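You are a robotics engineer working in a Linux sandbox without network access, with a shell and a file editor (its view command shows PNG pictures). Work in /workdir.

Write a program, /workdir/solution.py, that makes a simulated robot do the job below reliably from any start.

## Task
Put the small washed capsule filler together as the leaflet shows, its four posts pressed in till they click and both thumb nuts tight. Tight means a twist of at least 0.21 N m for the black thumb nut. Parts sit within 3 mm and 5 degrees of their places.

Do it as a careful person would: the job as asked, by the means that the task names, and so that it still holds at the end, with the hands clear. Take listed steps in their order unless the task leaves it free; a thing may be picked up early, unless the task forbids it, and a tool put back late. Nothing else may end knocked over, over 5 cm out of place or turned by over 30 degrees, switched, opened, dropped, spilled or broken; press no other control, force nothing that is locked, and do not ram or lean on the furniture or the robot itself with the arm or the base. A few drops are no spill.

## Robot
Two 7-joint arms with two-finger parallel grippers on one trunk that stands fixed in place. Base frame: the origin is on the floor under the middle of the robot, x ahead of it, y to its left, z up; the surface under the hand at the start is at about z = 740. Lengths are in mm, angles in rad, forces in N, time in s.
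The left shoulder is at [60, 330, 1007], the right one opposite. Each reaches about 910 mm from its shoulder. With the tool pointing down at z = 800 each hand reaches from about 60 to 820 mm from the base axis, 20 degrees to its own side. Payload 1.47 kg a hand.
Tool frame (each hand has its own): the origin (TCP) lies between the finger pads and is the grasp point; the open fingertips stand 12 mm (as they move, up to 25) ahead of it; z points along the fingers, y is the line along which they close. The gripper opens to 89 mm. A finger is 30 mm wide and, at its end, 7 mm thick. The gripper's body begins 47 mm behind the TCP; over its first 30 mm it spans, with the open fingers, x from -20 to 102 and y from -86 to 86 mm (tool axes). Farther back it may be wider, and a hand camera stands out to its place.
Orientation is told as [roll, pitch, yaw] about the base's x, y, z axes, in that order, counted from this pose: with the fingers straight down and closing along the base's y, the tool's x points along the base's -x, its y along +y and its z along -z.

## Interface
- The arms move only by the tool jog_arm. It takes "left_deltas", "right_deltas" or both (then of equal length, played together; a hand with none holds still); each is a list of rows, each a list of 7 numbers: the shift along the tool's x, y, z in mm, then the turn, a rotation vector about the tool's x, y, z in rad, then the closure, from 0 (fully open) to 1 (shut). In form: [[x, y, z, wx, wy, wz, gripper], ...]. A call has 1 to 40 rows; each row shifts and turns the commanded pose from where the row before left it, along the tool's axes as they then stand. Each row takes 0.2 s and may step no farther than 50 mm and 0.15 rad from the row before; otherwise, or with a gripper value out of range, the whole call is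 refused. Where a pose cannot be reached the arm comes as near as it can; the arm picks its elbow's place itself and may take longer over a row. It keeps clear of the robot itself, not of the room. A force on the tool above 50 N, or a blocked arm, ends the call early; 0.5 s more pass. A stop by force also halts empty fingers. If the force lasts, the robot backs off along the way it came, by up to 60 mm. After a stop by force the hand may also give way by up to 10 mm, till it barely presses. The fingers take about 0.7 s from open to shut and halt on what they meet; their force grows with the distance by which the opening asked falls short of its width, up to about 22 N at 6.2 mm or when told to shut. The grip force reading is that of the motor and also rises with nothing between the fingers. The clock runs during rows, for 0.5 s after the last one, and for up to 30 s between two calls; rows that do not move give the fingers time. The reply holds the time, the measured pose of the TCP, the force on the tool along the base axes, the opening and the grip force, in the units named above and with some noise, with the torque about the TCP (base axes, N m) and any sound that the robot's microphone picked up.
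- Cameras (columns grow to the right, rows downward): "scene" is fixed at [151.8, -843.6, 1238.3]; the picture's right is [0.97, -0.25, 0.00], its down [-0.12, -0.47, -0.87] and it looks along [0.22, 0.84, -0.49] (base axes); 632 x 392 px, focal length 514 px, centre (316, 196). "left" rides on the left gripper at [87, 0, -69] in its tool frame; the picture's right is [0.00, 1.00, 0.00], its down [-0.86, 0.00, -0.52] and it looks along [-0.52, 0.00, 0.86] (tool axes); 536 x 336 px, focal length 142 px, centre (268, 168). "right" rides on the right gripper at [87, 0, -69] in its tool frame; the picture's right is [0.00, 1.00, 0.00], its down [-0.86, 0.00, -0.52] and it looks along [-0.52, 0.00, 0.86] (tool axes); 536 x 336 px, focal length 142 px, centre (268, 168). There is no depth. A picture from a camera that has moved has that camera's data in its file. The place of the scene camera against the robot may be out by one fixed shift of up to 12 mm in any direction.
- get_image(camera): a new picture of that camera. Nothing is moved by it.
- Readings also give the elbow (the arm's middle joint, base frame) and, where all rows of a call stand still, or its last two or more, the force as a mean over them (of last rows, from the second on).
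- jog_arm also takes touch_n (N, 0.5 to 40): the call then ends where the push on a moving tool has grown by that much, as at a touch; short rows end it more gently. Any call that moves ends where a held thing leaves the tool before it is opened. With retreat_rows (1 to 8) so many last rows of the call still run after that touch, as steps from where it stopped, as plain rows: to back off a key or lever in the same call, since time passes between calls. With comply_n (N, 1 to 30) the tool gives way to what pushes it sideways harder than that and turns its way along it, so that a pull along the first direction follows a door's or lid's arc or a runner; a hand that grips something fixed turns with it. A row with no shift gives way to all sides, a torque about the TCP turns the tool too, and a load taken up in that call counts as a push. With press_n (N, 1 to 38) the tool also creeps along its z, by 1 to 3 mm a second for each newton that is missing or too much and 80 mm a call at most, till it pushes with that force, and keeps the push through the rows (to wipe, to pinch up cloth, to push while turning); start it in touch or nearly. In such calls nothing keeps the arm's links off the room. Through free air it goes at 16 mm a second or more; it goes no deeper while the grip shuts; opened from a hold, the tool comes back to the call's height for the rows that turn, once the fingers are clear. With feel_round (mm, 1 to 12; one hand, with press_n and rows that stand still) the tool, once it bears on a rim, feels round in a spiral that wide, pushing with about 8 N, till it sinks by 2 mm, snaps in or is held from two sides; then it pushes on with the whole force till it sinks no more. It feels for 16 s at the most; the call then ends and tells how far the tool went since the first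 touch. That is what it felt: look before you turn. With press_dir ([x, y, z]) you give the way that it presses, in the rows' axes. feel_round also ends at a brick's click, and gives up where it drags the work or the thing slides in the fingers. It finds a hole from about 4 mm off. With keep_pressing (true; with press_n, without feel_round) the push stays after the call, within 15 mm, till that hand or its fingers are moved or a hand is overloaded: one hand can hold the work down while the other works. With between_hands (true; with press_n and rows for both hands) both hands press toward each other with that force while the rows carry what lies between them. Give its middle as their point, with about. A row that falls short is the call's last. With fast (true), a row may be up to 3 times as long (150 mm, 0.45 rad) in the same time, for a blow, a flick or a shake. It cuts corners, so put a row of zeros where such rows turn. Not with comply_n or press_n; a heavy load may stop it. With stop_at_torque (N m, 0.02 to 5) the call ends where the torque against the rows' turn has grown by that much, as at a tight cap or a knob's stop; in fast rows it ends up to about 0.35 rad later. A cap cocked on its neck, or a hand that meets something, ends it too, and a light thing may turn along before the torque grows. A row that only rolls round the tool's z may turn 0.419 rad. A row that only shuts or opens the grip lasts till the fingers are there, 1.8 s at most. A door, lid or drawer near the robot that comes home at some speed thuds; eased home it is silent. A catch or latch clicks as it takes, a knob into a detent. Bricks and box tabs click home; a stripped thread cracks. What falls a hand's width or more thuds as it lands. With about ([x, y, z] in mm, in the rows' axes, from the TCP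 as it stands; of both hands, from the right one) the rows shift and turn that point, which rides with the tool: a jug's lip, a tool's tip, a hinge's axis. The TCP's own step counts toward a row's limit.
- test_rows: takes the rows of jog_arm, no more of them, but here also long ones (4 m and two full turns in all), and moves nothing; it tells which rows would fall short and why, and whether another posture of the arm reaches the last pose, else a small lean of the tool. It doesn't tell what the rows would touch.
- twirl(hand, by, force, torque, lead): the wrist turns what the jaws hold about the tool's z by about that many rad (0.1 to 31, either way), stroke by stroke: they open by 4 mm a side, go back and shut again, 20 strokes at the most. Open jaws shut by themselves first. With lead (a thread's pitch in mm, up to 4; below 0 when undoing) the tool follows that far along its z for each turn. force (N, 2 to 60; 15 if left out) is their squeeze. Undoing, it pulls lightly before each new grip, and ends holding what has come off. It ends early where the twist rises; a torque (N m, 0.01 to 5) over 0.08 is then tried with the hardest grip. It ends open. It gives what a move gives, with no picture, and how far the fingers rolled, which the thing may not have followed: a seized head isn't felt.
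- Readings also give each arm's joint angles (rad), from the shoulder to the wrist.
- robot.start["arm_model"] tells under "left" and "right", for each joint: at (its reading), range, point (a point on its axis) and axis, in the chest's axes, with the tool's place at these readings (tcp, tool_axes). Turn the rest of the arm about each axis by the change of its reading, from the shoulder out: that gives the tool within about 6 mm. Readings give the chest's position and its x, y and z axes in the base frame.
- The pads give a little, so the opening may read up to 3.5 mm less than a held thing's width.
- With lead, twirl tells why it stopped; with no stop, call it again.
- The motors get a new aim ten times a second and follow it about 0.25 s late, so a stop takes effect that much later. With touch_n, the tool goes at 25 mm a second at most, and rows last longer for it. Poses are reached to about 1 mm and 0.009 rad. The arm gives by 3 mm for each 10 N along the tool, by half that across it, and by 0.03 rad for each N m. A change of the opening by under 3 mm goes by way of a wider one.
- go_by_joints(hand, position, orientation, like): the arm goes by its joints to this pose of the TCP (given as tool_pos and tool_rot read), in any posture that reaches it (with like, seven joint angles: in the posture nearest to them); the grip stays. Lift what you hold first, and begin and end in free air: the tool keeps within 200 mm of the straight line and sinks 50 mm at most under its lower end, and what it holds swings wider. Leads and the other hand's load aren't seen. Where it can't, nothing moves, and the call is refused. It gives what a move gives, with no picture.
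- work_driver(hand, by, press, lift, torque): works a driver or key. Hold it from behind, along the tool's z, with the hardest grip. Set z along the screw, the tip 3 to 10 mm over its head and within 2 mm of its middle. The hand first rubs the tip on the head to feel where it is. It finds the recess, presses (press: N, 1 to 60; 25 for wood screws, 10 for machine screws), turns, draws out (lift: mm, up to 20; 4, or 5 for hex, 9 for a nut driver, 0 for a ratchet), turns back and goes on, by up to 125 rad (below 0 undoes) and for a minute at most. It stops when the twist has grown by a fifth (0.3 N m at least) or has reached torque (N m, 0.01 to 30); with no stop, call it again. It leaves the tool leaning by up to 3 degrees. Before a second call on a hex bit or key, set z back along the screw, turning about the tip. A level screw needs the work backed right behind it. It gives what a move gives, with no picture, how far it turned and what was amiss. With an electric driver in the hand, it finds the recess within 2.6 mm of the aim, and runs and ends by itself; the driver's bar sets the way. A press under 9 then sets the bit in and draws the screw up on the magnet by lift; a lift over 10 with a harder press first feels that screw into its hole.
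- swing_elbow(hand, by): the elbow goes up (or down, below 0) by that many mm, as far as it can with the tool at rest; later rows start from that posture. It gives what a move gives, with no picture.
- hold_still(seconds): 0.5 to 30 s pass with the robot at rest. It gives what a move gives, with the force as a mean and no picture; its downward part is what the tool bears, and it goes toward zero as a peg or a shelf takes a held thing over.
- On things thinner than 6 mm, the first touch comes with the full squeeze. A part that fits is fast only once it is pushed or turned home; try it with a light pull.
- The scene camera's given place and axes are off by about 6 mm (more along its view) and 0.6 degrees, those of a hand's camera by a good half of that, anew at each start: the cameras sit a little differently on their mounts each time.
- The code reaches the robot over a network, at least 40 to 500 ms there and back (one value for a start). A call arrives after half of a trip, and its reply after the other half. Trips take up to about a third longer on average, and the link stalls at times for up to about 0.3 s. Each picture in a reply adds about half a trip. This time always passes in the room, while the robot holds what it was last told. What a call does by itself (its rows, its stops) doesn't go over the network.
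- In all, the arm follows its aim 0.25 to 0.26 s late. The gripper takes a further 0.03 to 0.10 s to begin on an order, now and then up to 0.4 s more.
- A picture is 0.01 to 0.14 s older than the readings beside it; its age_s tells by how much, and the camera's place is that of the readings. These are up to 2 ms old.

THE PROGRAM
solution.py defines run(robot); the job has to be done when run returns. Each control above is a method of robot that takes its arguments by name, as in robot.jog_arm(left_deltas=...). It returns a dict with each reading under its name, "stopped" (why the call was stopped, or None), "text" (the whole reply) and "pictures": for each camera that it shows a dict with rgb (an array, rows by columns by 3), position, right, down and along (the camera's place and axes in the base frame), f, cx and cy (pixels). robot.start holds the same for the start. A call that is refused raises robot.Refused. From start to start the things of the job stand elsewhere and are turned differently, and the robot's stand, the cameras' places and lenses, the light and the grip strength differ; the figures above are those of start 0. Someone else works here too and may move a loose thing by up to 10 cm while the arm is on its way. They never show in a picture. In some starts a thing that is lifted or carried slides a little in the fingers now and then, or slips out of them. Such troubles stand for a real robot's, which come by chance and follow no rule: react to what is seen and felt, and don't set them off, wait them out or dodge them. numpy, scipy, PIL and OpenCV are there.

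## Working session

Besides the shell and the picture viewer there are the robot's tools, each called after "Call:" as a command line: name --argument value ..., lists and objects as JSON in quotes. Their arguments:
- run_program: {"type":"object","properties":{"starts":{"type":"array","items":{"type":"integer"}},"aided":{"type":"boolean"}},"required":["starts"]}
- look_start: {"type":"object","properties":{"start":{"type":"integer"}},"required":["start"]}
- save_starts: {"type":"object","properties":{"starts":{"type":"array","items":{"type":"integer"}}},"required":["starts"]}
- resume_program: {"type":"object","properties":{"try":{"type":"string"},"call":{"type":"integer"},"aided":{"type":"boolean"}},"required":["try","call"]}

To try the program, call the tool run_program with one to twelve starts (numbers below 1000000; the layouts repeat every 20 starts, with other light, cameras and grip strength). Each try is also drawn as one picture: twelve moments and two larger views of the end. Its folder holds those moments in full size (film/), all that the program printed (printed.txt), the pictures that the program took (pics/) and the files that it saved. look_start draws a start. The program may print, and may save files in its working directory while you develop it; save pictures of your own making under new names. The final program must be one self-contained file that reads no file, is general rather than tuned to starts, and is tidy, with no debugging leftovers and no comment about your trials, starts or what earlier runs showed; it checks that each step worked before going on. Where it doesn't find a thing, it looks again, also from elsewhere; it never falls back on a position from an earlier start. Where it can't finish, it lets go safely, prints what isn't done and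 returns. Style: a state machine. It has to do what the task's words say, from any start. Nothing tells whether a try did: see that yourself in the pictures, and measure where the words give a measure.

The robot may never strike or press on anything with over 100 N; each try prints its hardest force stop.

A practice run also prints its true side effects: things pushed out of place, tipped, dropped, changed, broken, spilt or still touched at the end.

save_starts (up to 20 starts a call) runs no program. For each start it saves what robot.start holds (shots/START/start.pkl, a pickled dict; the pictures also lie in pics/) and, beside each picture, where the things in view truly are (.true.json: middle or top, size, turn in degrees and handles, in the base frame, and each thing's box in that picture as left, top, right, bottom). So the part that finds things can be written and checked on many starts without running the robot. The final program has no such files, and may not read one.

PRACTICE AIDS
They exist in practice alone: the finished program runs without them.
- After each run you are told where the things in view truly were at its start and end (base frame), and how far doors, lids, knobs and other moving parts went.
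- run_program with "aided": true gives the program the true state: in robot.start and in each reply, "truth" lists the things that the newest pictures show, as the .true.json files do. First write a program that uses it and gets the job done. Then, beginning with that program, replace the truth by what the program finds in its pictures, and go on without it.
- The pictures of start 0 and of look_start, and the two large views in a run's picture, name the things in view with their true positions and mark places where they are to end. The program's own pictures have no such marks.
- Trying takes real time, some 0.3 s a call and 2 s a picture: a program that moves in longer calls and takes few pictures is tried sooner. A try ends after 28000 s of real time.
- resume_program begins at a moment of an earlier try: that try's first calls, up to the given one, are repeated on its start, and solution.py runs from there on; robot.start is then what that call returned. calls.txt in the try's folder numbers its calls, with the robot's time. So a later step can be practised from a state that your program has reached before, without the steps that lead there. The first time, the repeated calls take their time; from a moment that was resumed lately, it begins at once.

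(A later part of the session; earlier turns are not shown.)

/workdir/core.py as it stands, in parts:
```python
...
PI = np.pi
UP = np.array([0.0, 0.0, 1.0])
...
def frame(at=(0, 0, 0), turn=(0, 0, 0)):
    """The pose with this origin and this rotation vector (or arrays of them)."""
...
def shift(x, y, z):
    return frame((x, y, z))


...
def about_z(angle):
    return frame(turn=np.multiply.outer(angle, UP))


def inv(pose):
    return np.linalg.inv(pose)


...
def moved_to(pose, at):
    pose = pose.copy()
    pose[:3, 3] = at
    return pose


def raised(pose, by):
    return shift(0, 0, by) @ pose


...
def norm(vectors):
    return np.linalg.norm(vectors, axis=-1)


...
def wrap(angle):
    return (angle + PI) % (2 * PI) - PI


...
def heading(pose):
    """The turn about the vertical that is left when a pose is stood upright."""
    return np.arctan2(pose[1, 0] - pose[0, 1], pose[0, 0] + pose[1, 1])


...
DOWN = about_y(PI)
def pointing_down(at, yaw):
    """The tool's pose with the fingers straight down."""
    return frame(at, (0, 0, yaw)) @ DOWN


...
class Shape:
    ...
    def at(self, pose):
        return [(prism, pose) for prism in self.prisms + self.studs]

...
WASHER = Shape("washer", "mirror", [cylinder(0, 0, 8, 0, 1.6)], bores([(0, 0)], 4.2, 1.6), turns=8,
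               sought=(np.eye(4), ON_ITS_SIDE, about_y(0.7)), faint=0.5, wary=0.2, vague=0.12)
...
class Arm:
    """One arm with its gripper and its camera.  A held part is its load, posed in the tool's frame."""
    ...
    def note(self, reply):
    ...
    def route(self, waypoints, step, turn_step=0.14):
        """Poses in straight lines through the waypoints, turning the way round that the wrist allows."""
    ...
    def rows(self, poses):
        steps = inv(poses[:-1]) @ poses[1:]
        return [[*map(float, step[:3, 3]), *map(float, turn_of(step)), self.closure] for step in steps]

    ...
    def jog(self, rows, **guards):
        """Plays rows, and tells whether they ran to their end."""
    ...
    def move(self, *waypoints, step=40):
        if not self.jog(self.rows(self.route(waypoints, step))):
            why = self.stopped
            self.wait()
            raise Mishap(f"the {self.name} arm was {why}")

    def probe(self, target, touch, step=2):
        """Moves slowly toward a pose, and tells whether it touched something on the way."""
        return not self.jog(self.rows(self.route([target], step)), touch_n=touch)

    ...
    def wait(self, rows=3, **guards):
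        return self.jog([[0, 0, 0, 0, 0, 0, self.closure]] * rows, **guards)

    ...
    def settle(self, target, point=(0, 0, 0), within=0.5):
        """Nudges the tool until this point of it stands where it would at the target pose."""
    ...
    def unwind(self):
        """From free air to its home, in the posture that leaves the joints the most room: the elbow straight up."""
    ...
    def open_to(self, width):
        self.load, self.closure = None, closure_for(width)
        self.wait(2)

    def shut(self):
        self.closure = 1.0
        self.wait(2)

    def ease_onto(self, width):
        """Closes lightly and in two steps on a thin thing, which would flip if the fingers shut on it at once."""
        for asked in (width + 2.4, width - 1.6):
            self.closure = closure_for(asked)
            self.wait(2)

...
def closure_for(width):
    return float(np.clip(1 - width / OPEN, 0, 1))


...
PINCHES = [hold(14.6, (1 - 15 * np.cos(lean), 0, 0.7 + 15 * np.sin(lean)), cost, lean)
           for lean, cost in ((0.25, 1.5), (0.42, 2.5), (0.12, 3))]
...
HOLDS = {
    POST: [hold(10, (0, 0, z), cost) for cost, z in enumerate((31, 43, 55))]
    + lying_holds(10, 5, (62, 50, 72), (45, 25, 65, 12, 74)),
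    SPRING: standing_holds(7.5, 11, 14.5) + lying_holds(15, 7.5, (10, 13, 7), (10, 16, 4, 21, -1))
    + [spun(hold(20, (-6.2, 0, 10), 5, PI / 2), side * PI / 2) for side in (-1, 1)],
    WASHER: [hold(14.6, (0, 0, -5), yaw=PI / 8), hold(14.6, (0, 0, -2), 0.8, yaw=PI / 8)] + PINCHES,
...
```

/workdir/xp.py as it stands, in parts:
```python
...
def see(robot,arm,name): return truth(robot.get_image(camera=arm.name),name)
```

View /workdir/g.png

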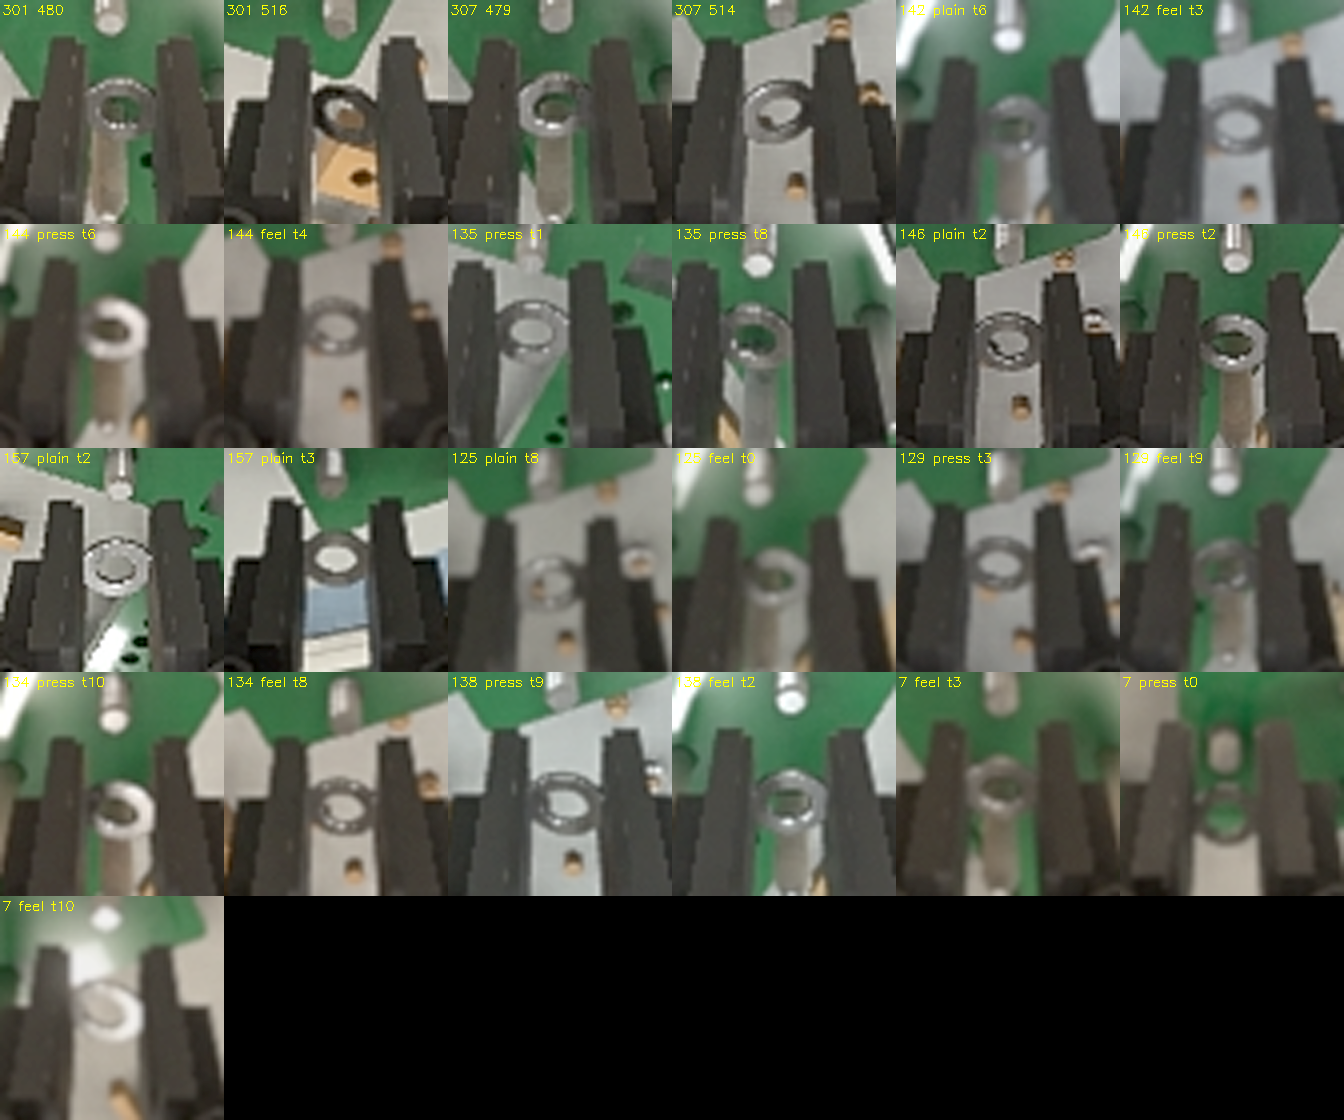

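```bash
cd /workdir; cat xp.py; cat e1.py | head -80; cat src/c_parts.py
```

```text
# experiment helpers (aided)
import os, re, sys
sys.path.insert(0,'/workdir')
from core import *
np.set_printoptions(suppress=True,linewidth=200,precision=1)
K=int(re.findall(r'start(\d+)',os.getcwd())[0])
def truth(r,name):
    t=r['truth']; t=t['things'] if isinstance(t,dict) else t
    return [x for x in t if name in x['name']]
def see(robot,arm,name): return truth(robot.get_image(camera=arm.name),name)
from ed import *
sub('src/f_bench.py','''        """The thing, raised out of whatever bears it if its fit has put it a little too low."""
        points = placed(thing.pose, thing.shape.skin)
        under = Solids(self.prisms(self.leaflet)).near(thing.middle, thing.shape.size + 30)
''','''        """The thing, raised out of the board or the table if its fit has put it a little too low."""
        points = placed(thing.pose, thing.shape.skin)
        under = Solids((prism, self.board.pose) for prism in (BOARD.prisms[0], TABLE))
''')
between('src/h_plan.py','def standing_holds(','def lying_holds','''def standing_holds(radius, high, highest):
    """Holds on an upright round part; those higher up, off the middle or leaning are for tight corners."""
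    holds = [hold(2 * radius, (0, 0, 2)), hold(2 * radius, (0, 0, 5), 0.3)]
    for z, cost in ((high, 1.0), (highest, 2.0)):
        holds += [hold(2 * radius, (aside, 0, z), cost + abs(aside) / 12) for aside in (0, -6, 6, -11, 11)]
    return holds + [hold(2 * radius, (0, 0, high), 1.8, lean) for lean in (-0.35, 0.35)]


''')
between('src/h_plan.py','def plate_holds(','@dataclass(eq=False)\nclass Plan:','''# The deeper a part sits between the pads, the farther it can slide there without falling.
PLATE_HOLDS = [hold(58, (0, along, tips), cost + abs(along) / 16, yaw=PI / 2)
               for tips, cost in ((-7, 0), (-3, 1), (1.2, 2), (3, 4)) for along in (0, -14, 14, -28, 28)]
PINCH = hold(16, (0, 0, 0.7), 1.5)
SCREWING = hold(26.8, (0, 0, 4))
HOLDS = {
    POST: [hold(10, (0, 0, 55))] + lying_holds(5, (62, 50, 72), (45, 25, 65)),
    SPRING: standing_holds(7.5, 11, 14.5) + lying_holds(7.5, (10, 13, 7), (10, 16, 21)),
    WASHER: [hold(16, (0, 0, -6)), hold(16, (0, 0, -2), 0.8), PINCH],
    NUT: standing_holds(13.4, 8, 11) + lying_holds(13.4, (8,), (8, 16)),
    CARD: [hold(70, (aside, 0, z), cost) for aside in (-5, 5) for z, cost in ((28, 0), (39, 1))],
    TAMPER: [hold(12, (0, 0, z), cost, lean, PI / 2)
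             for z, cost, lean in ((16, 0, 0), (22, 0.6, 0), (26, 1.5, -0.35), (26, 1.5, 0.35))],
    **dict.fromkeys((EJECTOR, LONG_PLATE, MIDDLE_PLATE, CAPPING_PLATE, GUARD_FRAME), PLATE_HOLDS),
}


''')
sub('src/h_plan.py','POST_TOP, drop=5)]','POST_TOP, drop=12, slack=2.2)]')
sub('src/h_plan.py','''                cost, release, height = min((*crowding(self.room, raised(goal, height) @ way.grip, way.width, (4, 2.5)),
                                             height) for height in {0, 0.6 * self.drop})
''','''                cost, release, height = min(self.release(way, goal, share * self.drop) for share in (0, 0.4, 0.8))
''')
sub('src/h_plan.py','''    def ways_to_leave(self, way, arm):''','''    def release(self, way, goal, height):
        cost, opening = crowding(self.room, raised(goal, height) @ way.grip, way.width, (4, 2.5))
        return cost + 0.01 * height, opening, height

    def ways_to_leave(self, way, arm):''')
sub('src/h_plan.py','''STUD_TOP, drop=9, touch=3, slack=5)''','''STUD_TOP, drop=10, touch=3, slack=5)''')
sub('src/i_job.py','''(-100 if arm.load.shape.turns == 2 else 0, 0, 0))''','''(-100 if arm.load.shape.repeats else 0, 0, 0))''')
sub('src/i_job.py','''        seen = examine(filler, self.base.pose, views, others, BASE_PLAY)
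        if seen.merit < SURE:
            views = views + self.scout(placed(self.base.pose, [(-50, -70, 0), (-50, 70, 0)]), 220)
            seen = examine(filler, self.base.pose, views, others, 2 * BASE_PLAY)
        if seen.merit < SURE:
''','''
        def is_sure(fit):
            return fit.merit > (filler.faint if distance(fit.pose, self.base.pose) < 2 else SURE)

        seen = examine(filler, self.base.pose, views, others, BASE_PLAY)
        if not is_sure(seen):
            views = views + self.scout(placed(self.base.pose, [(0, -60, 0), (0, 60, 0)]), 240)
            seen = examine(filler, self.base.pose, views, others, 2 * BASE_PLAY)
        if not is_sure(seen):
''')
sub('src/i_job.py','''        if seen.merit < filler.faint:
            raise Mishap("the base is not to be seen")
        change''','''        if seen.merit < (0.7 if distance(seen.pose, self.base.pose) < 2 else 1) * filler.faint:
            raise Mishap("the base is not to be seen")
        change''')
sub('src/i_job.py','''        if shape.turns == 2 and seen.merit > shape.faint:
            arm.load.pose''','''        if shape.turns == 2 and seen.merit > max(shape.faint, 0.7):
            arm.load.pose''')
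# ---------------------------------------------------------------- the parts

FLIP = about_x(PI)
ON_ITS_SIDE = about_y(PI / 2)


@dataclass(eq=False)
class Shape:
    """A kind of thing.  Its frame lies in the middle of its underside, with y along its longer side.

    turns:   how many turns about its z leave it the same.
    rests:   the attitudes in which it can lie on a flat surface.
    sought:  the attitudes in which it is looked for, if not those.
    spacing: the distance between the points that stand for its edges.
    faint:   the merit under which the pictures are taken not to show it.
    wary:    how much more merit it needs where it is not expected, since much else looks like it.
    crisp:   how much the exact fit of its edges counts, beside the merit, in telling how it lies.
    vague:   by how much these must rise for it to be taken to lean.
    repeats: shifts after which it looks much the same.
    covers:  those of its prisms that are of another colour.
    """
    name: str
    colour: str
    prisms: list
    holes: list = field(default_factory=list)
    studs: list = field(default_factory=list)
    turns: int = 2
    reversible: bool = False
    rests: tuple = (np.eye(4),)
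    sought: tuple = ()
    spacing: float = 7.0
    faint: float = 0.6
    wary: float = 0.0
    crisp: float = 2.0
    vague: float = 0.08
    repeats: tuple = ()
    covers: list = field(default_factory=list)

    def __post_init__(self):
        blended = [stud.low for stud in self.studs if stud.flare]
        rims = [prism.outline(z, self.spacing) for prism in self.prisms + self.holes for z in (prism.low, prism.high)
                if z not in blended]
        rims += [prism.outline(prism.high, self.spacing) for prism in self.studs]
        self.rims, self.rim_ways = (np.vstack(column) for column in zip(*rims))
        self.height = max(prism.high for prism in self.prisms + self.studs)
        self.middle = np.array([0, 0, self.height / 2])
        self.size = norm(self.rims - self.middle).max()
        self.skin = skin(self.prisms + self.studs, max(4, self.size / 15))
        self.skin = self.material_among(self.skin)
        cloud = np.random.default_rng(0).uniform(self.skin.min(0), self.skin.max(0), (2000, 3))
        self.bulk = self.material_among(cloud)[:60]
        cloud = np.random.default_rng(0).uniform(self.skin.min(0) - 7, self.skin.max(0) + 7, (2000, 3))
        away = Solids(self.at(np.eye(4))).gaps(cloud).min(0)
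        self.halo = cloud[(away > 3.5) & (away < 7)][:150]

    def material_among(self, points):
        inside = Solids(self.at(np.eye(4))).gaps(points).min(0) < 0.01
        hollow = Solids((hole, np.eye(4)) for hole in self.holes).gaps(points).min(0, initial=1) < 0.01
        return points[inside & ~hollow]

    def at(self, pose):
        return [(prism, pose) for prism in self.prisms + self.studs]

    def contour(self, eye):
        """All edges that might show to an eye at this place in the shape's frame."""
        flanked = self.prisms + [prism for prism in self.studs if prism.flare]
        lines = [(self.rims, self.rim_ways)] + [prism.flanks(eye, 0.6 * self.spacing) for prism in flanked]
        return tuple(np.vstack(column) for column in zip(*lines))

    def surround(self, eye):
        """Points that such an eye sees just beside the shape."""
        grown = Solids(self.at(np.eye(4))).first_hits(eye, self.halo, shrink=-2.5)
        return self.halo[np.isinf(grown)]

    def symmetries(self):
        turns = [about_z(2 * PI * k / self.turns) for k in range(self.turns)]
        flipped = [turn @ shift(0, 0, self.height) @ FLIP for turn in turns]
        return turns + flipped if self.reversible else turns


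POST_SPOTS = [(x, y) for y in (-70, 70) for x in (18, -18)]
STUD_SPOTS = [(0, -112), (0, 112)]
CAPSULE_SPOTS = [(13 * i, 13 * (j - 3.5)) for i in (-1, 0, 1) for j in range(8)]
# A plate's holes repeat, so it looks much the same when shifted by their pitch.
HOLE_PITCHES = tuple(shift(13 * i, 13 * j, 0) for i, j in [(-1, 0), (1, 0), (0, -1), (0, 1), (0, -2), (0, 2)])
BASE_TOP = 17.7
STUD_TOP = 70.0
TENON = 11.5
THREAD_PITCH = 1.25


def bores(spots, radius, high):
    return [cylinder(x, y, radius, 0, high) for x, y in spots]


def plate(name, colour, half_length, thickness, holes, **more):
    return Shape(name, colour, [Prism(0, 0, 29, half_length, 0, thickness, 6)],
                 holes + bores(POST_SPOTS, 5.3, thickness), repeats=HOLE_PITCHES, **more)


@functools.lru_cache(maxsize=None)
def stacked(layers):
    """The base as one shape with these plates, each given with the height of its underside."""
    def lifted(kind, some=((BASE, 0),) + layers):
        return [replace(prism, low=prism.low + z, high=prism.high + z) for shape, z in some
                for prism in getattr(shape, kind)]

    covers = lifted("prisms", [(shape, z) for shape, z in layers if shape.colour != BASE.colour])
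    return Shape("filler", BASE.colour, lifted("prisms"), lifted("holes"), turns=1, repeats=HOLE_PITCHES, covers=covers)


BASE = Shape("base", "green",
             [Prism(-9, 0, 49, 130, 0, BASE_TOP, 6), Prism(-47, 0, 6, 40, BASE_TOP, 27.5)]
             + [cylinder(x, y, 3.75, BASE_TOP, STUD_TOP) for x, y in STUD_SPOTS],
             bores(POST_SPOTS, 4.1, BASE_TOP) + [Prism(-47, 0, 2.4, 36.1, BASE_TOP, 27.5)], turns=1)
POST = Shape("post", "steel", [cylinder(0, 0, 4, 0, TENON), cylinder(0, 0, 5, TENON, 79)],
             studs=[replace(cylinder(0, 0, 2.2, 79, 87), flare=2.8)], spacing=2.7, faint=0.35, vague=0.12,
             turns=24, rests=(ON_ITS_SIDE, np.eye(4)),
             sought=tuple(about_y(PI / 2 + slope) for slope in (0, -0.28, 0.28, -0.6, 0.6)))
EJECTOR = plate("ejector plate", "black", 82, 5, [], studs=[cylinder(x, y, 2.5, 5, 17) for x, y in CAPSULE_SPOTS])
SPRING = Shape("spring", "coil", [cylinder(0, 0, 7.5, 0, 20)], bores([(0, 0)], 5.7, 20), reversible=True,
               turns=24, rests=(np.eye(4), ON_ITS_SIDE), faint=0.75, crisp=0, vague=0.2)
LONG_PLATE = plate("long plate", "green", 126, 12, bores(CAPSULE_SPOTS, 3.9, 12) + bores(STUD_SPOTS, 4.3, 12))
WASHER = Shape("washer", "mirror", [cylinder(0, 0, 8, 0, 1.6)], bores([(0, 0)], 4.2, 1.6), turns=8,
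               sought=(np.eye(4), ON_ITS_SIDE, about_y(0.7)), faint=0.5, wary=0.2, vague=0.12)
NUT = Shape("thumb nut", "black", [cylinder(0, 0, 13.45, 5, 16), cylinder(0, 0, 7, 0, 5)], bores([(0, 0)], 4, 16),
            turns=24, rests=(np.eye(4), ON_ITS_SIDE, about_y(0.66), FLIP), faint=0.8)
MIDDLE_PLATE = plate("middle plate", "orange", 82, 8, bores(CAPSULE_SPOTS, 4.05, 8))
CAPPING_PLATE = plate("capping plate", "green", 82, 10, bores(CAPSULE_SPOTS, 4.05, 10))
GUARD_FRAME = plate("guard frame", "cream", 82, 12, [Prism(0, 0, 21.7, 55.6, 0, 12)])
CARD = Shape("scraper card", "none", [Prism(0, 0, 1.2, 35, 0, 42), Prism(0, 0, 4, 35, 42, 53.5)], spacing=5,
             rests=(np.eye(4), about_y(PI / 2 - 0.067)), faint=0.25)
TAMPER = Shape("tamper", "blue", [Prism(0, 0, 20, 54, 8, 13, 3), Prism(0, 0, 6, 29, 13, 36, 2)],
               studs=[Prism(0, 0, 15.5, 48, 0, 8)], spacing=5,
               rests=(np.eye(4), about_y(1.06), ON_ITS_SIDE, about_y(2.12)))

PLATES = (EJECTOR, LONG_PLATE, MIDDLE_PLATE, CAPPING_PLATE, GUARD_FRAME)

BOARD_TOP = 12.0
BOARD = Shape("board", "none",
              [Prism(0, 0, 160, 315, 0, BOARD_TOP), Prism(-40, -225, 15, 76, BOARD_TOP, 34),
               Prism(140, 0, 10, 30, BOARD_TOP, 23)]
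              + [Prism(x, y + side * 30, 28, 4, BOARD_TOP, 24) for side in (-1, 1)
                 for x, y in [(-115, -225), (-110, 225), (-8, 225), (95, 225)]]
              + [Prism(-100, side * 57.5, 25, 4, BOARD_TOP, 24) for side in (-1, 1)],
              studs=[cylinder(12, y, 4.5, BOARD_TOP, 21) for y in (-165, -205, -245, -285)]
              + [cylinder(62, y, radius, BOARD_TOP, top) for y in (-165, -205) for radius, top in ((5, 20), (3.5, 24))]
              + [cylinder(62, y, 3, BOARD_TOP, 18) for y in (-243, -289)],
              turns=1, spacing=12)
LEAFLET = Shape("leaflet", "cream", [Prism(1, 0, 1, 210, 0, 297)], turns=1, spacing=20)
TABLE = Prism(0, 0, 3000, 3000, -60, 0)
TABLE_EDGE = -203.0

# Where the board's racks keep the parts, and where the leaflet is propped up behind it: where to look first.
RACKED = [(BASE, shift(60, 0, 12)), (LONG_PLATE, shift(-100, 0, 24)), (MIDDLE_PLATE, shift(-110, 225, 24)),
          (CAPPING_PLATE, shift(-8, 225, 24)), (EJECTOR, shift(95, 225, 24)), (GUARD_FRAME, shift(-115, -225, 24)),
          (TAMPER, shift(125, -225, 12)), (CARD, shift(140, 0, 12))] \
    + [(POST, shift(-40, y, 12)) for y in (-165, -205, -245, -285)] \
    + [(WASHER, shift(62, y, 20)) for y in (-165, -205)]
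KIT = Shape("kit", "green", [replace(shape.prisms[0], x=shape.prisms[0].x + pose[0, 3], y=pose[1, 3], low=pose[2, 3],
                                     high=pose[2, 3] + shape.prisms[0].high) for shape, pose in RACKED[:4]], turns=1)
PROPPED = shift(225, 10, 6) @ about_y(PI / 6)
```

```bash
cd /workdir && cp solution.py /tmp/solution_037.py && cat > solution.py <<'E'
import sys; sys.path.insert(0,'/workdir')
from xp import *
def run(robot):
    rng=np.random.default_rng(K); L,A=Arm(robot,'left'),Arm(robot,'right'); L.unwind(); A.unwind(); out=open('log.txt','w')
    def log(*a): print(*a,file=out,flush=True)
    A.move(pointing_down((430,-200,960),-1.9))
    ws=sorted(see(robot,A,'washer'),key=lambda w:w['centre'][1])
    def near(at):
        c=[w for w in see(robot,A,'washer') if norm(np.array(w['centre'])-at)<40]
        return min(c,key=lambda w:norm(np.array(w['centre'])-at)) if c else None
    def F(): 
        r=robot.jog_arm(right_deltas=[[0,0,0,0,0,0,A.closure]]*3); A.note(r); return (np.array(r['right_force'])@A.pose[:3,:3]).round(1).tolist()
    def aimed(pose,way,want):
        c=[pose@about_z(k*PI/4)@way.grip for k in range(8)]
        return min(c,key=lambda t:abs(wrap(heading(t@DOWN)-want)))
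    n=0; home=np.array(ws[0]['centre'],float); home[2]=760; w=ws.pop(0)
    while n<12:
        v=(n+K)%3; n+=1; off=np.array([rng.uniform(-.7,.7),rng.choice([-1,1])*rng.uniform(0.3,1.1),0])
        pose=frame(home,(0,0,np.radians(w['yaw']))); g=aimed(pose,HOLDS[WASHER][0],-1.9)@shift(*off)
        try:
            A.load=None; A.closure=closure_for(28.6); A.move(raised(g,40)); A.move(raised(g,15),step=10); A.settle(raised(g,15),(0,0,20),within=.7)
            A.probe(g,touch=4,step=3); A.settle(g,(0,0,20),within=.6)
            e=(inv(A.pose)@pose)[:2,3].round(1)
            A.ease_onto(14.6); f1=F(); w1=A.width; t1=near(home)
            if v==2: A.wait(4,comply_n=1)
            if v: A.shut()
            f2=F(); g0=A.pose; t2=near(home) if v else t1
            A.jog(A.rows(A.route([raised(g0,12)],4)),**({'comply_n':1} if v==2 else {})); st=A.stopped[:60]
            t3=near(home+12*UP)
            if not v: A.shut()
            t4=near(home+12*UP) if not v else t3
            log('peg',v,'e',e,'F',f1,f2,'w',w1,A.width,'tilt',*[t and t['tilt'] for t in (t1,t2,t3,t4)],'z',t4 and t4['centre'][2],st)
            up=moved_to(g0,(*(g0[:2,3]),g0[2,3]+8)); A.settle(up,(0,0,20),within=.5); A.probe(g0,touch=2,step=2); A.open_to(24); A.move(raised(A.pose,30),step=10)
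        except Mishap as m: log('mishap',m); A.open_to(30); A.move(raised(A.pose,30))
        w=near(home)
        if not w or norm(np.array(w['centre'])-home)>2.2 or w['tilt']>3:
            log('lost',w and (w['centre'],w['tilt']))
            if not ws: break
            w=ws.pop(0); home=np.array(w['centre'],float); home[2]=760
    print('ok')
E
```

```text
(no output)
```

Call:
run_program --starts '[1,3,4,7,8,9]' --aided true

```text
start 1: the program ran to its end; ended at 78 s after 71 calls; force stops 0; side effects: none; picture: runs/038_start1/film.png
truly, at the start (base frame, mm): coil spring middle [199.0, -177.0, 750.0], turned -77.0 degrees; coil spring middle [383.0, -323.0, 750.0], turned -165.0 degrees; coil spring middle [600.0, -201.0, 750.0], turned 17.0 degrees; coil spring middle [505.0, -266.0, 750.0], turned -138.0 degrees; ejector plate middle [480.0, 285.0, 772.0], turned -90.0 degrees; long hole plate middle [285.0, 60.0, 770.0], turned -90.0 degrees; small middle plate middle [275.0, 285.0, 768.0], turned -90.0 degrees; small capping plate middle [377.0, 285.0, 769.0], turned -90.0 degrees; small guard frame middle [270.0, -165.0, 770.0], turned -90.0 degrees; steel washer middle [447.0, -105.0, 761.0], turned -90.0 degrees; steel washer middle [447.0, -145.0, 761.0], turned -90.0 degrees; small blue tamper middle [510.0, -165.0, 770.0], turned -90.0 degrees; white scraper card middle [525.0, 60.0, 779.0], turned -90.0 degrees; guide post middle [345.0, -105.0, 795.0], turned -90.0 degrees; guide post middle [345.0, -145.0, 795.0], turned -90.0 degrees; guide post middle [345.0, -185.0, 795.0], turned -90.0 degrees
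truly, at the end (base frame, mm): coil spring middle [199.0, -177.0, 750.0], turned -77.0 degrees; coil spring middle [383.0, -323.0, 750.0], turned -165.0 degrees; coil spring middle [600.0, -201.0, 750.0], turned 17.0 degrees; coil spring middle [505.0, -266.0, 750.0], turned -138.0 degrees; ejector plate middle [480.0, 285.0, 772.0], turned -90.0 degrees; long hole plate middle [285.0, 60.0, 770.0], turned -90.0 degrees; small middle plate middle [275.0, 285.0, 768.0], turned -90.0 degrees; small capping plate middle [377.0, 285.0, 769.0], turned -90.0 degrees; small guard frame middle [270.0, -165.0, 770.0], turned -90.0 degrees; steel washer middle [446.0, -104.0, 761.0], turned -91.0 degrees; steel washer middle [447.0, -146.0, 761.0], turned -93.0 degrees; small blue tamper middle [510.0, -165.0, 770.0], turned -90.0 degrees; white scraper card middle [525.0, 60.0, 779.0], turned -90.0 degrees; guide post middle [345.0, -105.0, 795.0], turned -90.0 degrees; guide post middle [345.0, -145.0, 795.0], turned -90.0 degrees; guide post middle [345.0, -185.0, 795.0], turned -90.0 degrees
ok

start 3: the program ran to its end; ended at 78 s after 68 calls; force stops 0; side effects: none; picture: runs/038_start3/film.png
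truly, at the start (base frame, mm): coil spring middle [559.0, -339.0, 750.0], turned 25.0 degrees; coil spring middle [641.0, -109.0, 762.0], turned -37.0 degrees; coil spring middle [295.0, -34.0, 750.0], turned -1.0 degrees; coil spring middle [456.0, -338.0, 750.0], turned -166.0 degrees; ejector plate middle [580.0, 235.0, 772.0], turned -90.0 degrees; long hole plate middle [385.0, 10.0, 770.0], turned -90.0 degrees; small middle plate middle [375.0, 235.0, 768.0], turned -90.0 degrees; small capping plate middle [477.0, 235.0, 769.0], turned -90.0 degrees; small guard frame middle [370.0, -215.0, 770.0], turned -90.0 degrees; steel washer middle [547.0, -195.0, 761.0], turned -90.0 degrees; small blue tamper middle [610.0, -215.0, 770.0], turned -90.0 degrees; white scraper card middle [625.0, 10.0, 779.0], turned -90.0 degrees; guide post middle [445.0, -155.0, 795.0], turned -90.0 degrees; guide post middle [445.0, -195.0, 795.0], turned -90.0 degrees; guide post middle [445.0, -235.0, 795.0], turned -90.0 degrees; guide post middle [445.0, -275.0, 795.0], turned -90.0 degrees
truly, at the end (base frame, mm): coil spring middle [559.0, -339.0, 750.0], turned 25.0 degrees; coil spring middle [641.0, -109.0, 762.0], turned -37.0 degrees; coil spring middle [295.0, -34.0, 750.0], turned -1.0 degrees; coil spring middle [456.0, -338.0, 750.0], turned -166.0 degrees; ejector plate middle [580.0, 235.0, 772.0], turned -90.0 degrees; long hole plate middle [385.0, 10.0, 770.0], turned -90.0 degrees; small middle plate middle [375.0, 235.0, 768.0], turned -90.0 degrees; small capping plate middle [477.0, 235.0, 769.0], turned -90.0 degrees; small guard frame middle [370.0, -215.0, 770.0], turned -90.0 degrees; steel washer middle [548.0, -156.0, 761.0], turned -90.0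 degrees; steel washer middle [546.0, -194.0, 761.0], turned -94.0 degrees; small blue tamper middle [610.0, -215.0, 770.0], turned -90.0 degrees; white scraper card middle [625.0, 10.0, 779.0], turned -90.0 degrees; guide post middle [445.0, -155.0, 795.0], turned -90.0 degrees; guide post middle [445.0, -195.0, 795.0], turned -90.0 degrees; guide post middle [445.0, -235.0, 795.0], turned -90.0 degrees
ok

start 4: the program ran to its end; ended at 26 s after 24 calls; force stops 0; side effects: none; picture: runs/038_start4/film.png
truly, at the start (base frame, mm): coil spring middle [446.0, 144.0, 762.0], turned 118.0 degrees; coil spring middle [312.0, 201.0, 747.0], turned 93.0 degrees; coil spring middle [508.0, -47.0, 762.0], turned 48.0 degrees; coil spring middle [435.0, -20.0, 762.0], turned -88.0 degrees; ejector plate middle [580.0, 335.0, 772.0], turned -90.0 degrees; long hole plate middle [385.0, 110.0, 770.0], turned -90.0 degrees; small middle plate middle [375.0, 335.0, 768.0], turned -90.0 degrees; small capping plate middle [477.0, 335.0, 769.0], turned -90.0 degrees; small guard frame middle [370.0, -115.0, 770.0], turned -90.0 degrees; small blue tamper middle [610.0, -115.0, 770.0], turned -90.0 degrees; white scraper card middle [625.0, 110.0, 779.0], turned -90.0 degrees; guide post middle [445.0, -55.0, 795.0], turned -90.0 degrees; guide post middle [445.0, -95.0, 795.0], turned -90.0 degrees; guide post middle [445.0, -135.0, 795.0], turned -90.0 degrees; guide post middle [445.0, -175.0, 795.0], turned -90.0 degrees; black thumb nut middle [299.0, -131.0, 748.0], turned 2.0 degrees
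truly, at the end (base frame, mm): coil spring middle [446.0, 144.0, 762.0], turned 118.0 degrees; coil spring middle [312.0, 201.0, 747.0], turned 93.0 degrees; coil spring middle [508.0, -47.0, 762.0], turned 48.0 degrees; coil spring middle [435.0, -20.0, 762.0], turned -88.0 degrees; ejector plate middle [580.0, 335.0, 772.0], turned -90.0 degrees; long hole plate middle [385.0, 110.0, 770.0], turned -90.0 degrees; small middle plate middle [375.0, 335.0, 768.0], turned -90.0 degrees; small capping plate middle [477.0, 335.0, 769.0], turned -90.0 degrees; small guard frame middle [370.0, -115.0, 770.0], turned -90.0 degrees; steel washer middle [547.0, -55.0, 761.0], turned -90.0 degrees; steel washer middle [547.0, -96.0, 761.0], turned -90.0 degrees; small blue tamper middle [610.0, -115.0, 770.0], turned -90.0 degrees; white scraper card middle [625.0, 110.0, 779.0], turned -90.0 degrees; guide post middle [445.0, -55.0, 795.0], turned -90.0 degrees; guide post middle [445.0, -95.0, 795.0], turned -90.0 degrees; guide post middle [445.0, -135.0, 795.0], turned -90.0 degrees
ok

start 7: the program ran to its end; ended at 53 s after 47 calls; force stops 0; side effects: none; picture: runs/038_start7/film.png
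truly, at the start (base frame, mm): coil spring middle [358.0, -11.0, 762.0], turned -20.0 degrees; coil spring middle [191.0, 2.0, 750.0], turned -13.0 degrees; coil spring middle [462.0, -269.0, 750.0], turned 10.0 degrees; coil spring middle [339.0, 67.0, 762.0], turned -166.0 degrees; ejector plate middle [480.0, 285.0, 772.0], turned -90.0 degrees; long hole plate middle [285.0, 60.0, 770.0], turned -90.0 degrees; small middle plate middle [275.0, 285.0, 768.0], turned -90.0 degrees; small capping plate middle [377.0, 285.0, 769.0], turned -90.0 degrees; small guard frame middle [270.0, -165.0, 770.0], turned -90.0 degrees; steel washer middle [447.0, -105.0, 761.0], turned -90.0 degrees; steel washer middle [447.0, -145.0, 761.0], turned -90.0 degrees; small blue tamper middle [563.0, -257.0, 760.0], turned 71.0 degrees; white scraper card middle [525.0, 60.0, 779.0], turned -90.0 degrees; guide post middle [345.0, -105.0, 795.0], turned -90.0 degrees; guide post middle [345.0, -145.0, 795.0], turned -90.0 degrees; guide post middle [345.0, -185.0, 795.0], turned -90.0 degrees
truly, at the end (base frame, mm): coil spring middle [358.0, -11.0, 762.0], turned -20.0 degrees; coil spring middle [191.0, 2.0, 750.0], turned -13.0 degrees; coil spring middle [462.0, -269.0, 750.0], turned 10.0 degrees; coil spring middle [339.0, 67.0, 762.0], turned -166.0 degrees; ejector plate middle [480.0, 285.0, 772.0], turned -90.0 degrees; long hole plate middle [285.0, 60.0, 770.0], turned -90.0 degrees; small middle plate middle [275.0, 285.0, 768.0], turned -90.0 degrees; small capping plate middle [377.0, 285.0, 769.0], turned -90.0 degrees; small guard frame middle [270.0, -165.0, 770.0], turned -90.0 degrees; steel washer middle [448.0, -105.0, 761.0], turned -89.0 degrees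; steel washer middle [447.0, -146.0, 761.0], turned -91.0 degrees; small blue tamper middle [563.0, -257.0, 760.0], turned 71.0 degrees; white scraper card middle [525.0, 60.0, 779.0], turned -90.0 degrees; guide post middle [345.0, -105.0, 795.0], turned -90.0 degrees; guide post middle [345.0, -145.0, 795.0], turned -90.0 degrees; guide post middle [345.0, -185.0, 795.0], turned -90.0 degrees
ok

start 8: the program ran to its end; ended at 76 s after 79 calls; force stops 0; side effects: none; picture: runs/038_start8/film.png
truly, at the start (base frame, mm): coil spring middle [377.0, -265.0, 750.0], turned 34.0 degrees; coil spring middle [391.0, -94.0, 762.0], turned 12.0 degrees; coil spring middle [361.0, 40.0, 762.0], turned -24.0 degrees; coil spring middle [198.0, -67.0, 750.0], turned -115.0 degrees; ejector plate middle [480.0, 285.0, 772.0], turned -90.0 degrees; long hole plate middle [285.0, 60.0, 770.0], turned -90.0 degrees; small middle plate middle [275.0, 285.0, 768.0], turned -90.0 degrees; small capping plate middle [377.0, 285.0, 769.0], turned -90.0 degrees; small guard frame middle [270.0, -165.0, 770.0], turned -90.0 degrees; steel washer middle [447.0, -105.0, 761.0], turned -90.0 degrees; small blue tamper middle [563.0, -211.0, 766.0], turned -19.0 degrees; white scraper card middle [525.0, 60.0, 779.0], turned -90.0 degrees; guide post middle [345.0, -105.0, 795.0], turned -90.0 degrees; guide post middle [345.0, -145.0, 795.0], turned -90.0 degrees; guide post middle [345.0, -185.0, 795.0], turned -90.0 degrees; guide post middle [345.0, -225.0, 795.0], turned -90.0 degrees
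truly, at the end (base frame, mm): coil spring middle [377.0, -265.0, 750.0], turned 34.0 degrees; coil spring middle [391.0, -94.0, 762.0], turned 12.0 degrees; coil spring middle [361.0, 40.0, 762.0], turned -24.0 degrees; coil spring middle [198.0, -67.0, 750.0], turned -115.0 degrees; ejector plate middle [480.0, 285.0, 772.0], turned -90.0 degrees; long hole plate middle [285.0, 60.0, 770.0], turned -90.0 degrees; small middle plate middle [275.0, 285.0, 768.0], turned -90.0 degrees; small capping plate middle [377.0, 285.0, 769.0], turned -90.0 degrees; small guard frame middle [270.0, -165.0, 770.0], turned -90.0 degrees; steel washer middle [447.0, -106.0, 761.0], turned -91.0 degrees; steel washer middle [447.0, -144.0, 761.0], turned -91.0 degrees; small blue tamper middle [563.0, -211.0, 766.0], turned -19.0 degrees; white scraper card middle [525.0, 60.0, 779.0], turned -90.0 degrees; guide post middle [345.0, -105.0, 795.0], turned -90.0 degrees; guide post middle [345.0, -145.0, 795.0], turned -90.0 degrees; guide post middle [345.0, -185.0, 795.0], turned -90.0 degrees
ok

start 9: the program ran to its end; ended at 49 s after 51 calls; force stops 0; side effects: none; picture: runs/038_start9/film.png
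truly, at the start (base frame, mm): coil spring middle [211.0, 55.0, 750.0], turned -108.0 degrees; coil spring middle [197.0, -70.0, 750.0], turned 59.0 degrees; coil spring middle [556.0, -18.0, 750.0], turned 13.0 degrees; coil spring middle [367.0, -377.0, 747.0], turned -1.0 degrees; ejector plate middle [480.0, 185.0, 772.0], turned -90.0 degrees; long hole plate middle [285.0, -40.0, 770.0], turned -90.0 degrees; small middle plate middle [275.0, 185.0, 768.0], turned -90.0 degrees; small capping plate middle [377.0, 185.0, 769.0], turned -90.0 degrees; small guard frame middle [270.0, -265.0, 770.0], turned -90.0 degrees; steel washer middle [447.0, -205.0, 761.0], turned -90.0 degrees; steel washer middle [447.0, -245.0, 761.0], turned -90.0 degrees; small blue tamper middle [513.0, -394.0, 758.0], turned 19.0 degrees; white scraper card middle [525.0, -40.0, 779.0], turned -90.0 degrees; guide post middle [345.0, -205.0, 795.0], turned -90.0 degrees; guide post middle [345.0, -245.0, 795.0], turned -90.0 degrees; guide post middle [345.0, -285.0, 795.0], turned -90.0 degrees
truly, at the end (base frame, mm): coil spring middle [211.0, 55.0, 750.0], turned -108.0 degrees; coil spring middle [197.0, -70.0, 750.0], turned 59.0 degrees; coil spring middle [556.0, -18.0, 750.0], turned 13.0 degrees; coil spring middle [367.0, -377.0, 747.0], turned -1.0 degrees; ejector plate middle [480.0, 185.0, 772.0], turned -90.0 degrees; long hole plate middle [285.0, -40.0, 770.0], turned -90.0 degrees; small middle plate middle [275.0, 185.0, 768.0], turned -90.0 degrees; small capping plate middle [377.0, 185.0, 769.0], turned -90.0 degrees; small guard frame middle [270.0, -265.0, 770.0], turned -90.0 degrees; steel washer middle [446.0, -205.0, 761.0], turned -90.0 degrees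; steel washer middle [448.0, -245.0, 761.0], turned -90.0 degrees; small blue tamper middle [513.0, -394.0, 758.0], turned 19.0 degrees; white scraper card middle [525.0, -40.0, 779.0], turned -90.0 degrees; guide post middle [345.0, -205.0, 795.0], turned -90.0 degrees; guide post middle [345.0, -245.0, 795.0], turned -90.0 degrees; guide post middle [345.0, -285.0, 795.0], turned -90.0 degrees
ok
```

```bash
cd /workdir; cat runs/038_*/log.txt | sort -s -k1,2
```

```text
lost ([446.0, -104.0, 761.0], 9)
lost ([446.0, -205.0, 761.0], 10)
lost ([447.0, -146.0, 761.0], 12)
lost ([447.0, -146.0, 761.0], 9)
lost ([447.0, -144.0, 761.0], 12)
lost ([447.0, -106.0, 761.0], 5)
lost ([448.0, -105.0, 761.0], 10)
lost ([448.0, -245.0, 761.0], 4)
lost ([546.0, -194.0, 761.0], 10)
lost ([547.0, -96.0, 761.0], 7)
lost ([548.0, -156.0, 761.0], 7)
peg 0 e [-0.2  1.3] F [-0.0, -0.3, 0.3] [0.6, 0.4, 0.4] w 14.6 14.6 tilt 1 1 1 1 z 773.0 
peg 0 e [0.6 1.1] F [-0.3, 0.3, 0.0] [-0.3, 0.1, -0.8] w 14.4 14.4 tilt 13 13 13 13 z 774.0 
peg 0 e [-0.6 -0.7] F [0.6, 0.8, 0.1] [0.0, 0.5, -0.5] w 14.9 14.9 tilt 6 6 6 6 z 773.0 
peg 0 e [ 0.  -0.9] F [0.4, -0.4, 0.1] [0.8, -0.4, 1.2] w 14.3 14.3 tilt 10 10 10 10 z 774.0 
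peg 1 e [ 0.3 -0.5] F [-0.0, -0.0, 0.2] [-0.5, -0.6, 0.7] w 14.8 14.8 tilt 11 11 11 11 z 773.0 
peg 1 e [-0.1 -0. ] F [-0.4, -0.7, 0.8] [-0.4, 0.6, -0.4] w 14.9 14.9 tilt 6 6 6 6 z 773.0 
peg 1 e [-0.2 -1. ] F [-0.2, -0.2, -0.7] [0.1, -0.5, 0.4] w 14.9 14.9 tilt 6 6 6 6 z 773.0 
peg 1 e [-0.3 -0.5] F [-0.4, 0.6, 0.7] [0.1, -0.4, 0.3] w 15.2 15.2 tilt 5 5 5 5 z 774.0 
peg 1 e [ 0.6 -0.5] F [0.3, 1.0, -0.0] [0.4, 0.1, 0.3] w 14.7 14.7 tilt 6 6 6 6 z 774.0 
peg 1 e [-0.8  0.6] F [0.1, -0.6, -0.7] [0.3, -0.7, 0.2] w 14.7 14.7 tilt 4 5 5 5 z 773.0 
peg 2 e [-0.8 -0.5] F [-0.5, 0.7, -0.1] [-0.4, 0.7, 1.2] w 14.8 14.8 tilt 4 4 4 4 z 772.0 
peg 2 e [ 0.2 -0.1] F [-0.4, -1.2, -0.2] [-0.0, 0.8, 0.1] w 14.5 14.5 tilt 3 3 3 3 z 772.0 
peg 2 e [ 0.7 -0.7] F [0.1, -0.7, -0.8] [0.3, 0.3, 0.0] w 14.9 14.9 tilt 11 11 12 12 z 773.0 
peg 2 e [0.6 0.5] F [-0.9, 0.0, -0.3] [0.9, 0.6, -0.3] w 14.9 14.9 tilt 8 8 8 8 z 774.0 
```

```bash
cd /workdir; cat > solution.py <<'E'
import sys; sys.path.insert(0,'/workdir')
from xp import *
def run(robot):
    rng=np.random.default_rng(K); L,A=Arm(robot,'left'),Arm(robot,'right'); L.unwind(); A.unwind(); out=open('log.txt','w')
    def log(*a): print(*a,file=out,flush=True)
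    A.move(pointing_down((430,-200,960),-1.9))
    ws=sorted(see(robot,A,'washer'),key=lambda w:w['centre'][1])
    def near(at):
        c=[w for w in see(robot,A,'washer') if norm(np.array(w['centre'])-at)<50]
        return min(c,key=lambda w:norm(np.array(w['centre'])-at)) if c else None
    def aimed(pose,way,want):
        c=[pose@about_z(k*PI/4)@way.grip for k in range(8)]
        return min(c,key=lambda t:abs(wrap(heading(t@DOWN)-want)))
    spot=np.array({1:(450,-350,740),7:(400,-340,740),8:(345,60,752)}[K],float)
    def fetch():
        w=ws.pop(0); home=np.array(w['centre'],float); home[2]=760
        g=aimed(frame(home,(0,0,np.radians(w['yaw']))),HOLDS[WASHER][0],-1.9); A.closure=closure_for(28.6); A.move(raised(A.pose,100)); A.move(raised(g,120)); A.move(raised(g,15),step=15); A.settle(raised(g,15),(0,0,20),within=.7)
        A.probe(g,touch=4,step=3); A.settle(g,(0,0,20),within=.6); A.ease_onto(14.6); A.shut(); A.move(raised(g,120))
        t=shift(*(spot-home))@g; A.move(moved_to(t,(*t[:2,3],A.pose[2,3]))); A.move(raised(t,20),step=15); A.probe(raised(t,3),touch=3); A.open_to(28); A.move(raised(A.pose,30))
    fetch(); w=near(spot)
    for n in range(14):
        if not w or w['tilt']>3:
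            log('lost',w and (w['centre'],w['tilt']))
            if not ws: break
            spot+=(0,-30,0); fetch(); w=near(spot); continue
        v=n%2; e=rng.uniform(-22.5,22.5); at=np.array(w['centre'],float); at[2]=spot[2]
        g=aimed(frame(at,(0,0,np.radians(w['yaw']+22.5+e))),PINCHES[0],-1.9)
        try:
            A.closure=closure_for(28.6); A.move(raised(g,14),step=10); A.settle(raised(g,14),(0,0,20),within=.7)
            A.probe(raised(g,-5),touch=3); A.jog(A.rows(A.route([raised(A.pose,-2)],2))); dz=A.pose[2,3]-g[2,3]
            A.ease_onto(14.6); w1=A.width; t1=near(at)
            if v: A.shut()
            w2=A.width; g0=A.pose; A.jog(A.rows(A.route([raised(g0,12)],4))); st=A.stopped[:50]; w3=A.width
            A.shut(); t2=near(at); held=A.width>12
            log('pinch',v,f'e {abs(e):04.1f}','HELD' if held else 'miss',f'dz {dz:.1f}','w',w1,w2,w3,A.width,'turn',t1 and round(t1['yaw']-w['yaw']),'tilt',t1 and t1['tilt'],t2 and t2['tilt'],st[-22:],K)
            if held: A.probe(raised(g,-2),touch=2)
            A.open_to(28); A.move(raised(A.pose,25),step=10)
        except Mishap as m: log('mishap',m); A.open_to(30); A.move(raised(A.pose,30))
        w=near(at)
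    print('ok')
E
```

```text
(no output)
```

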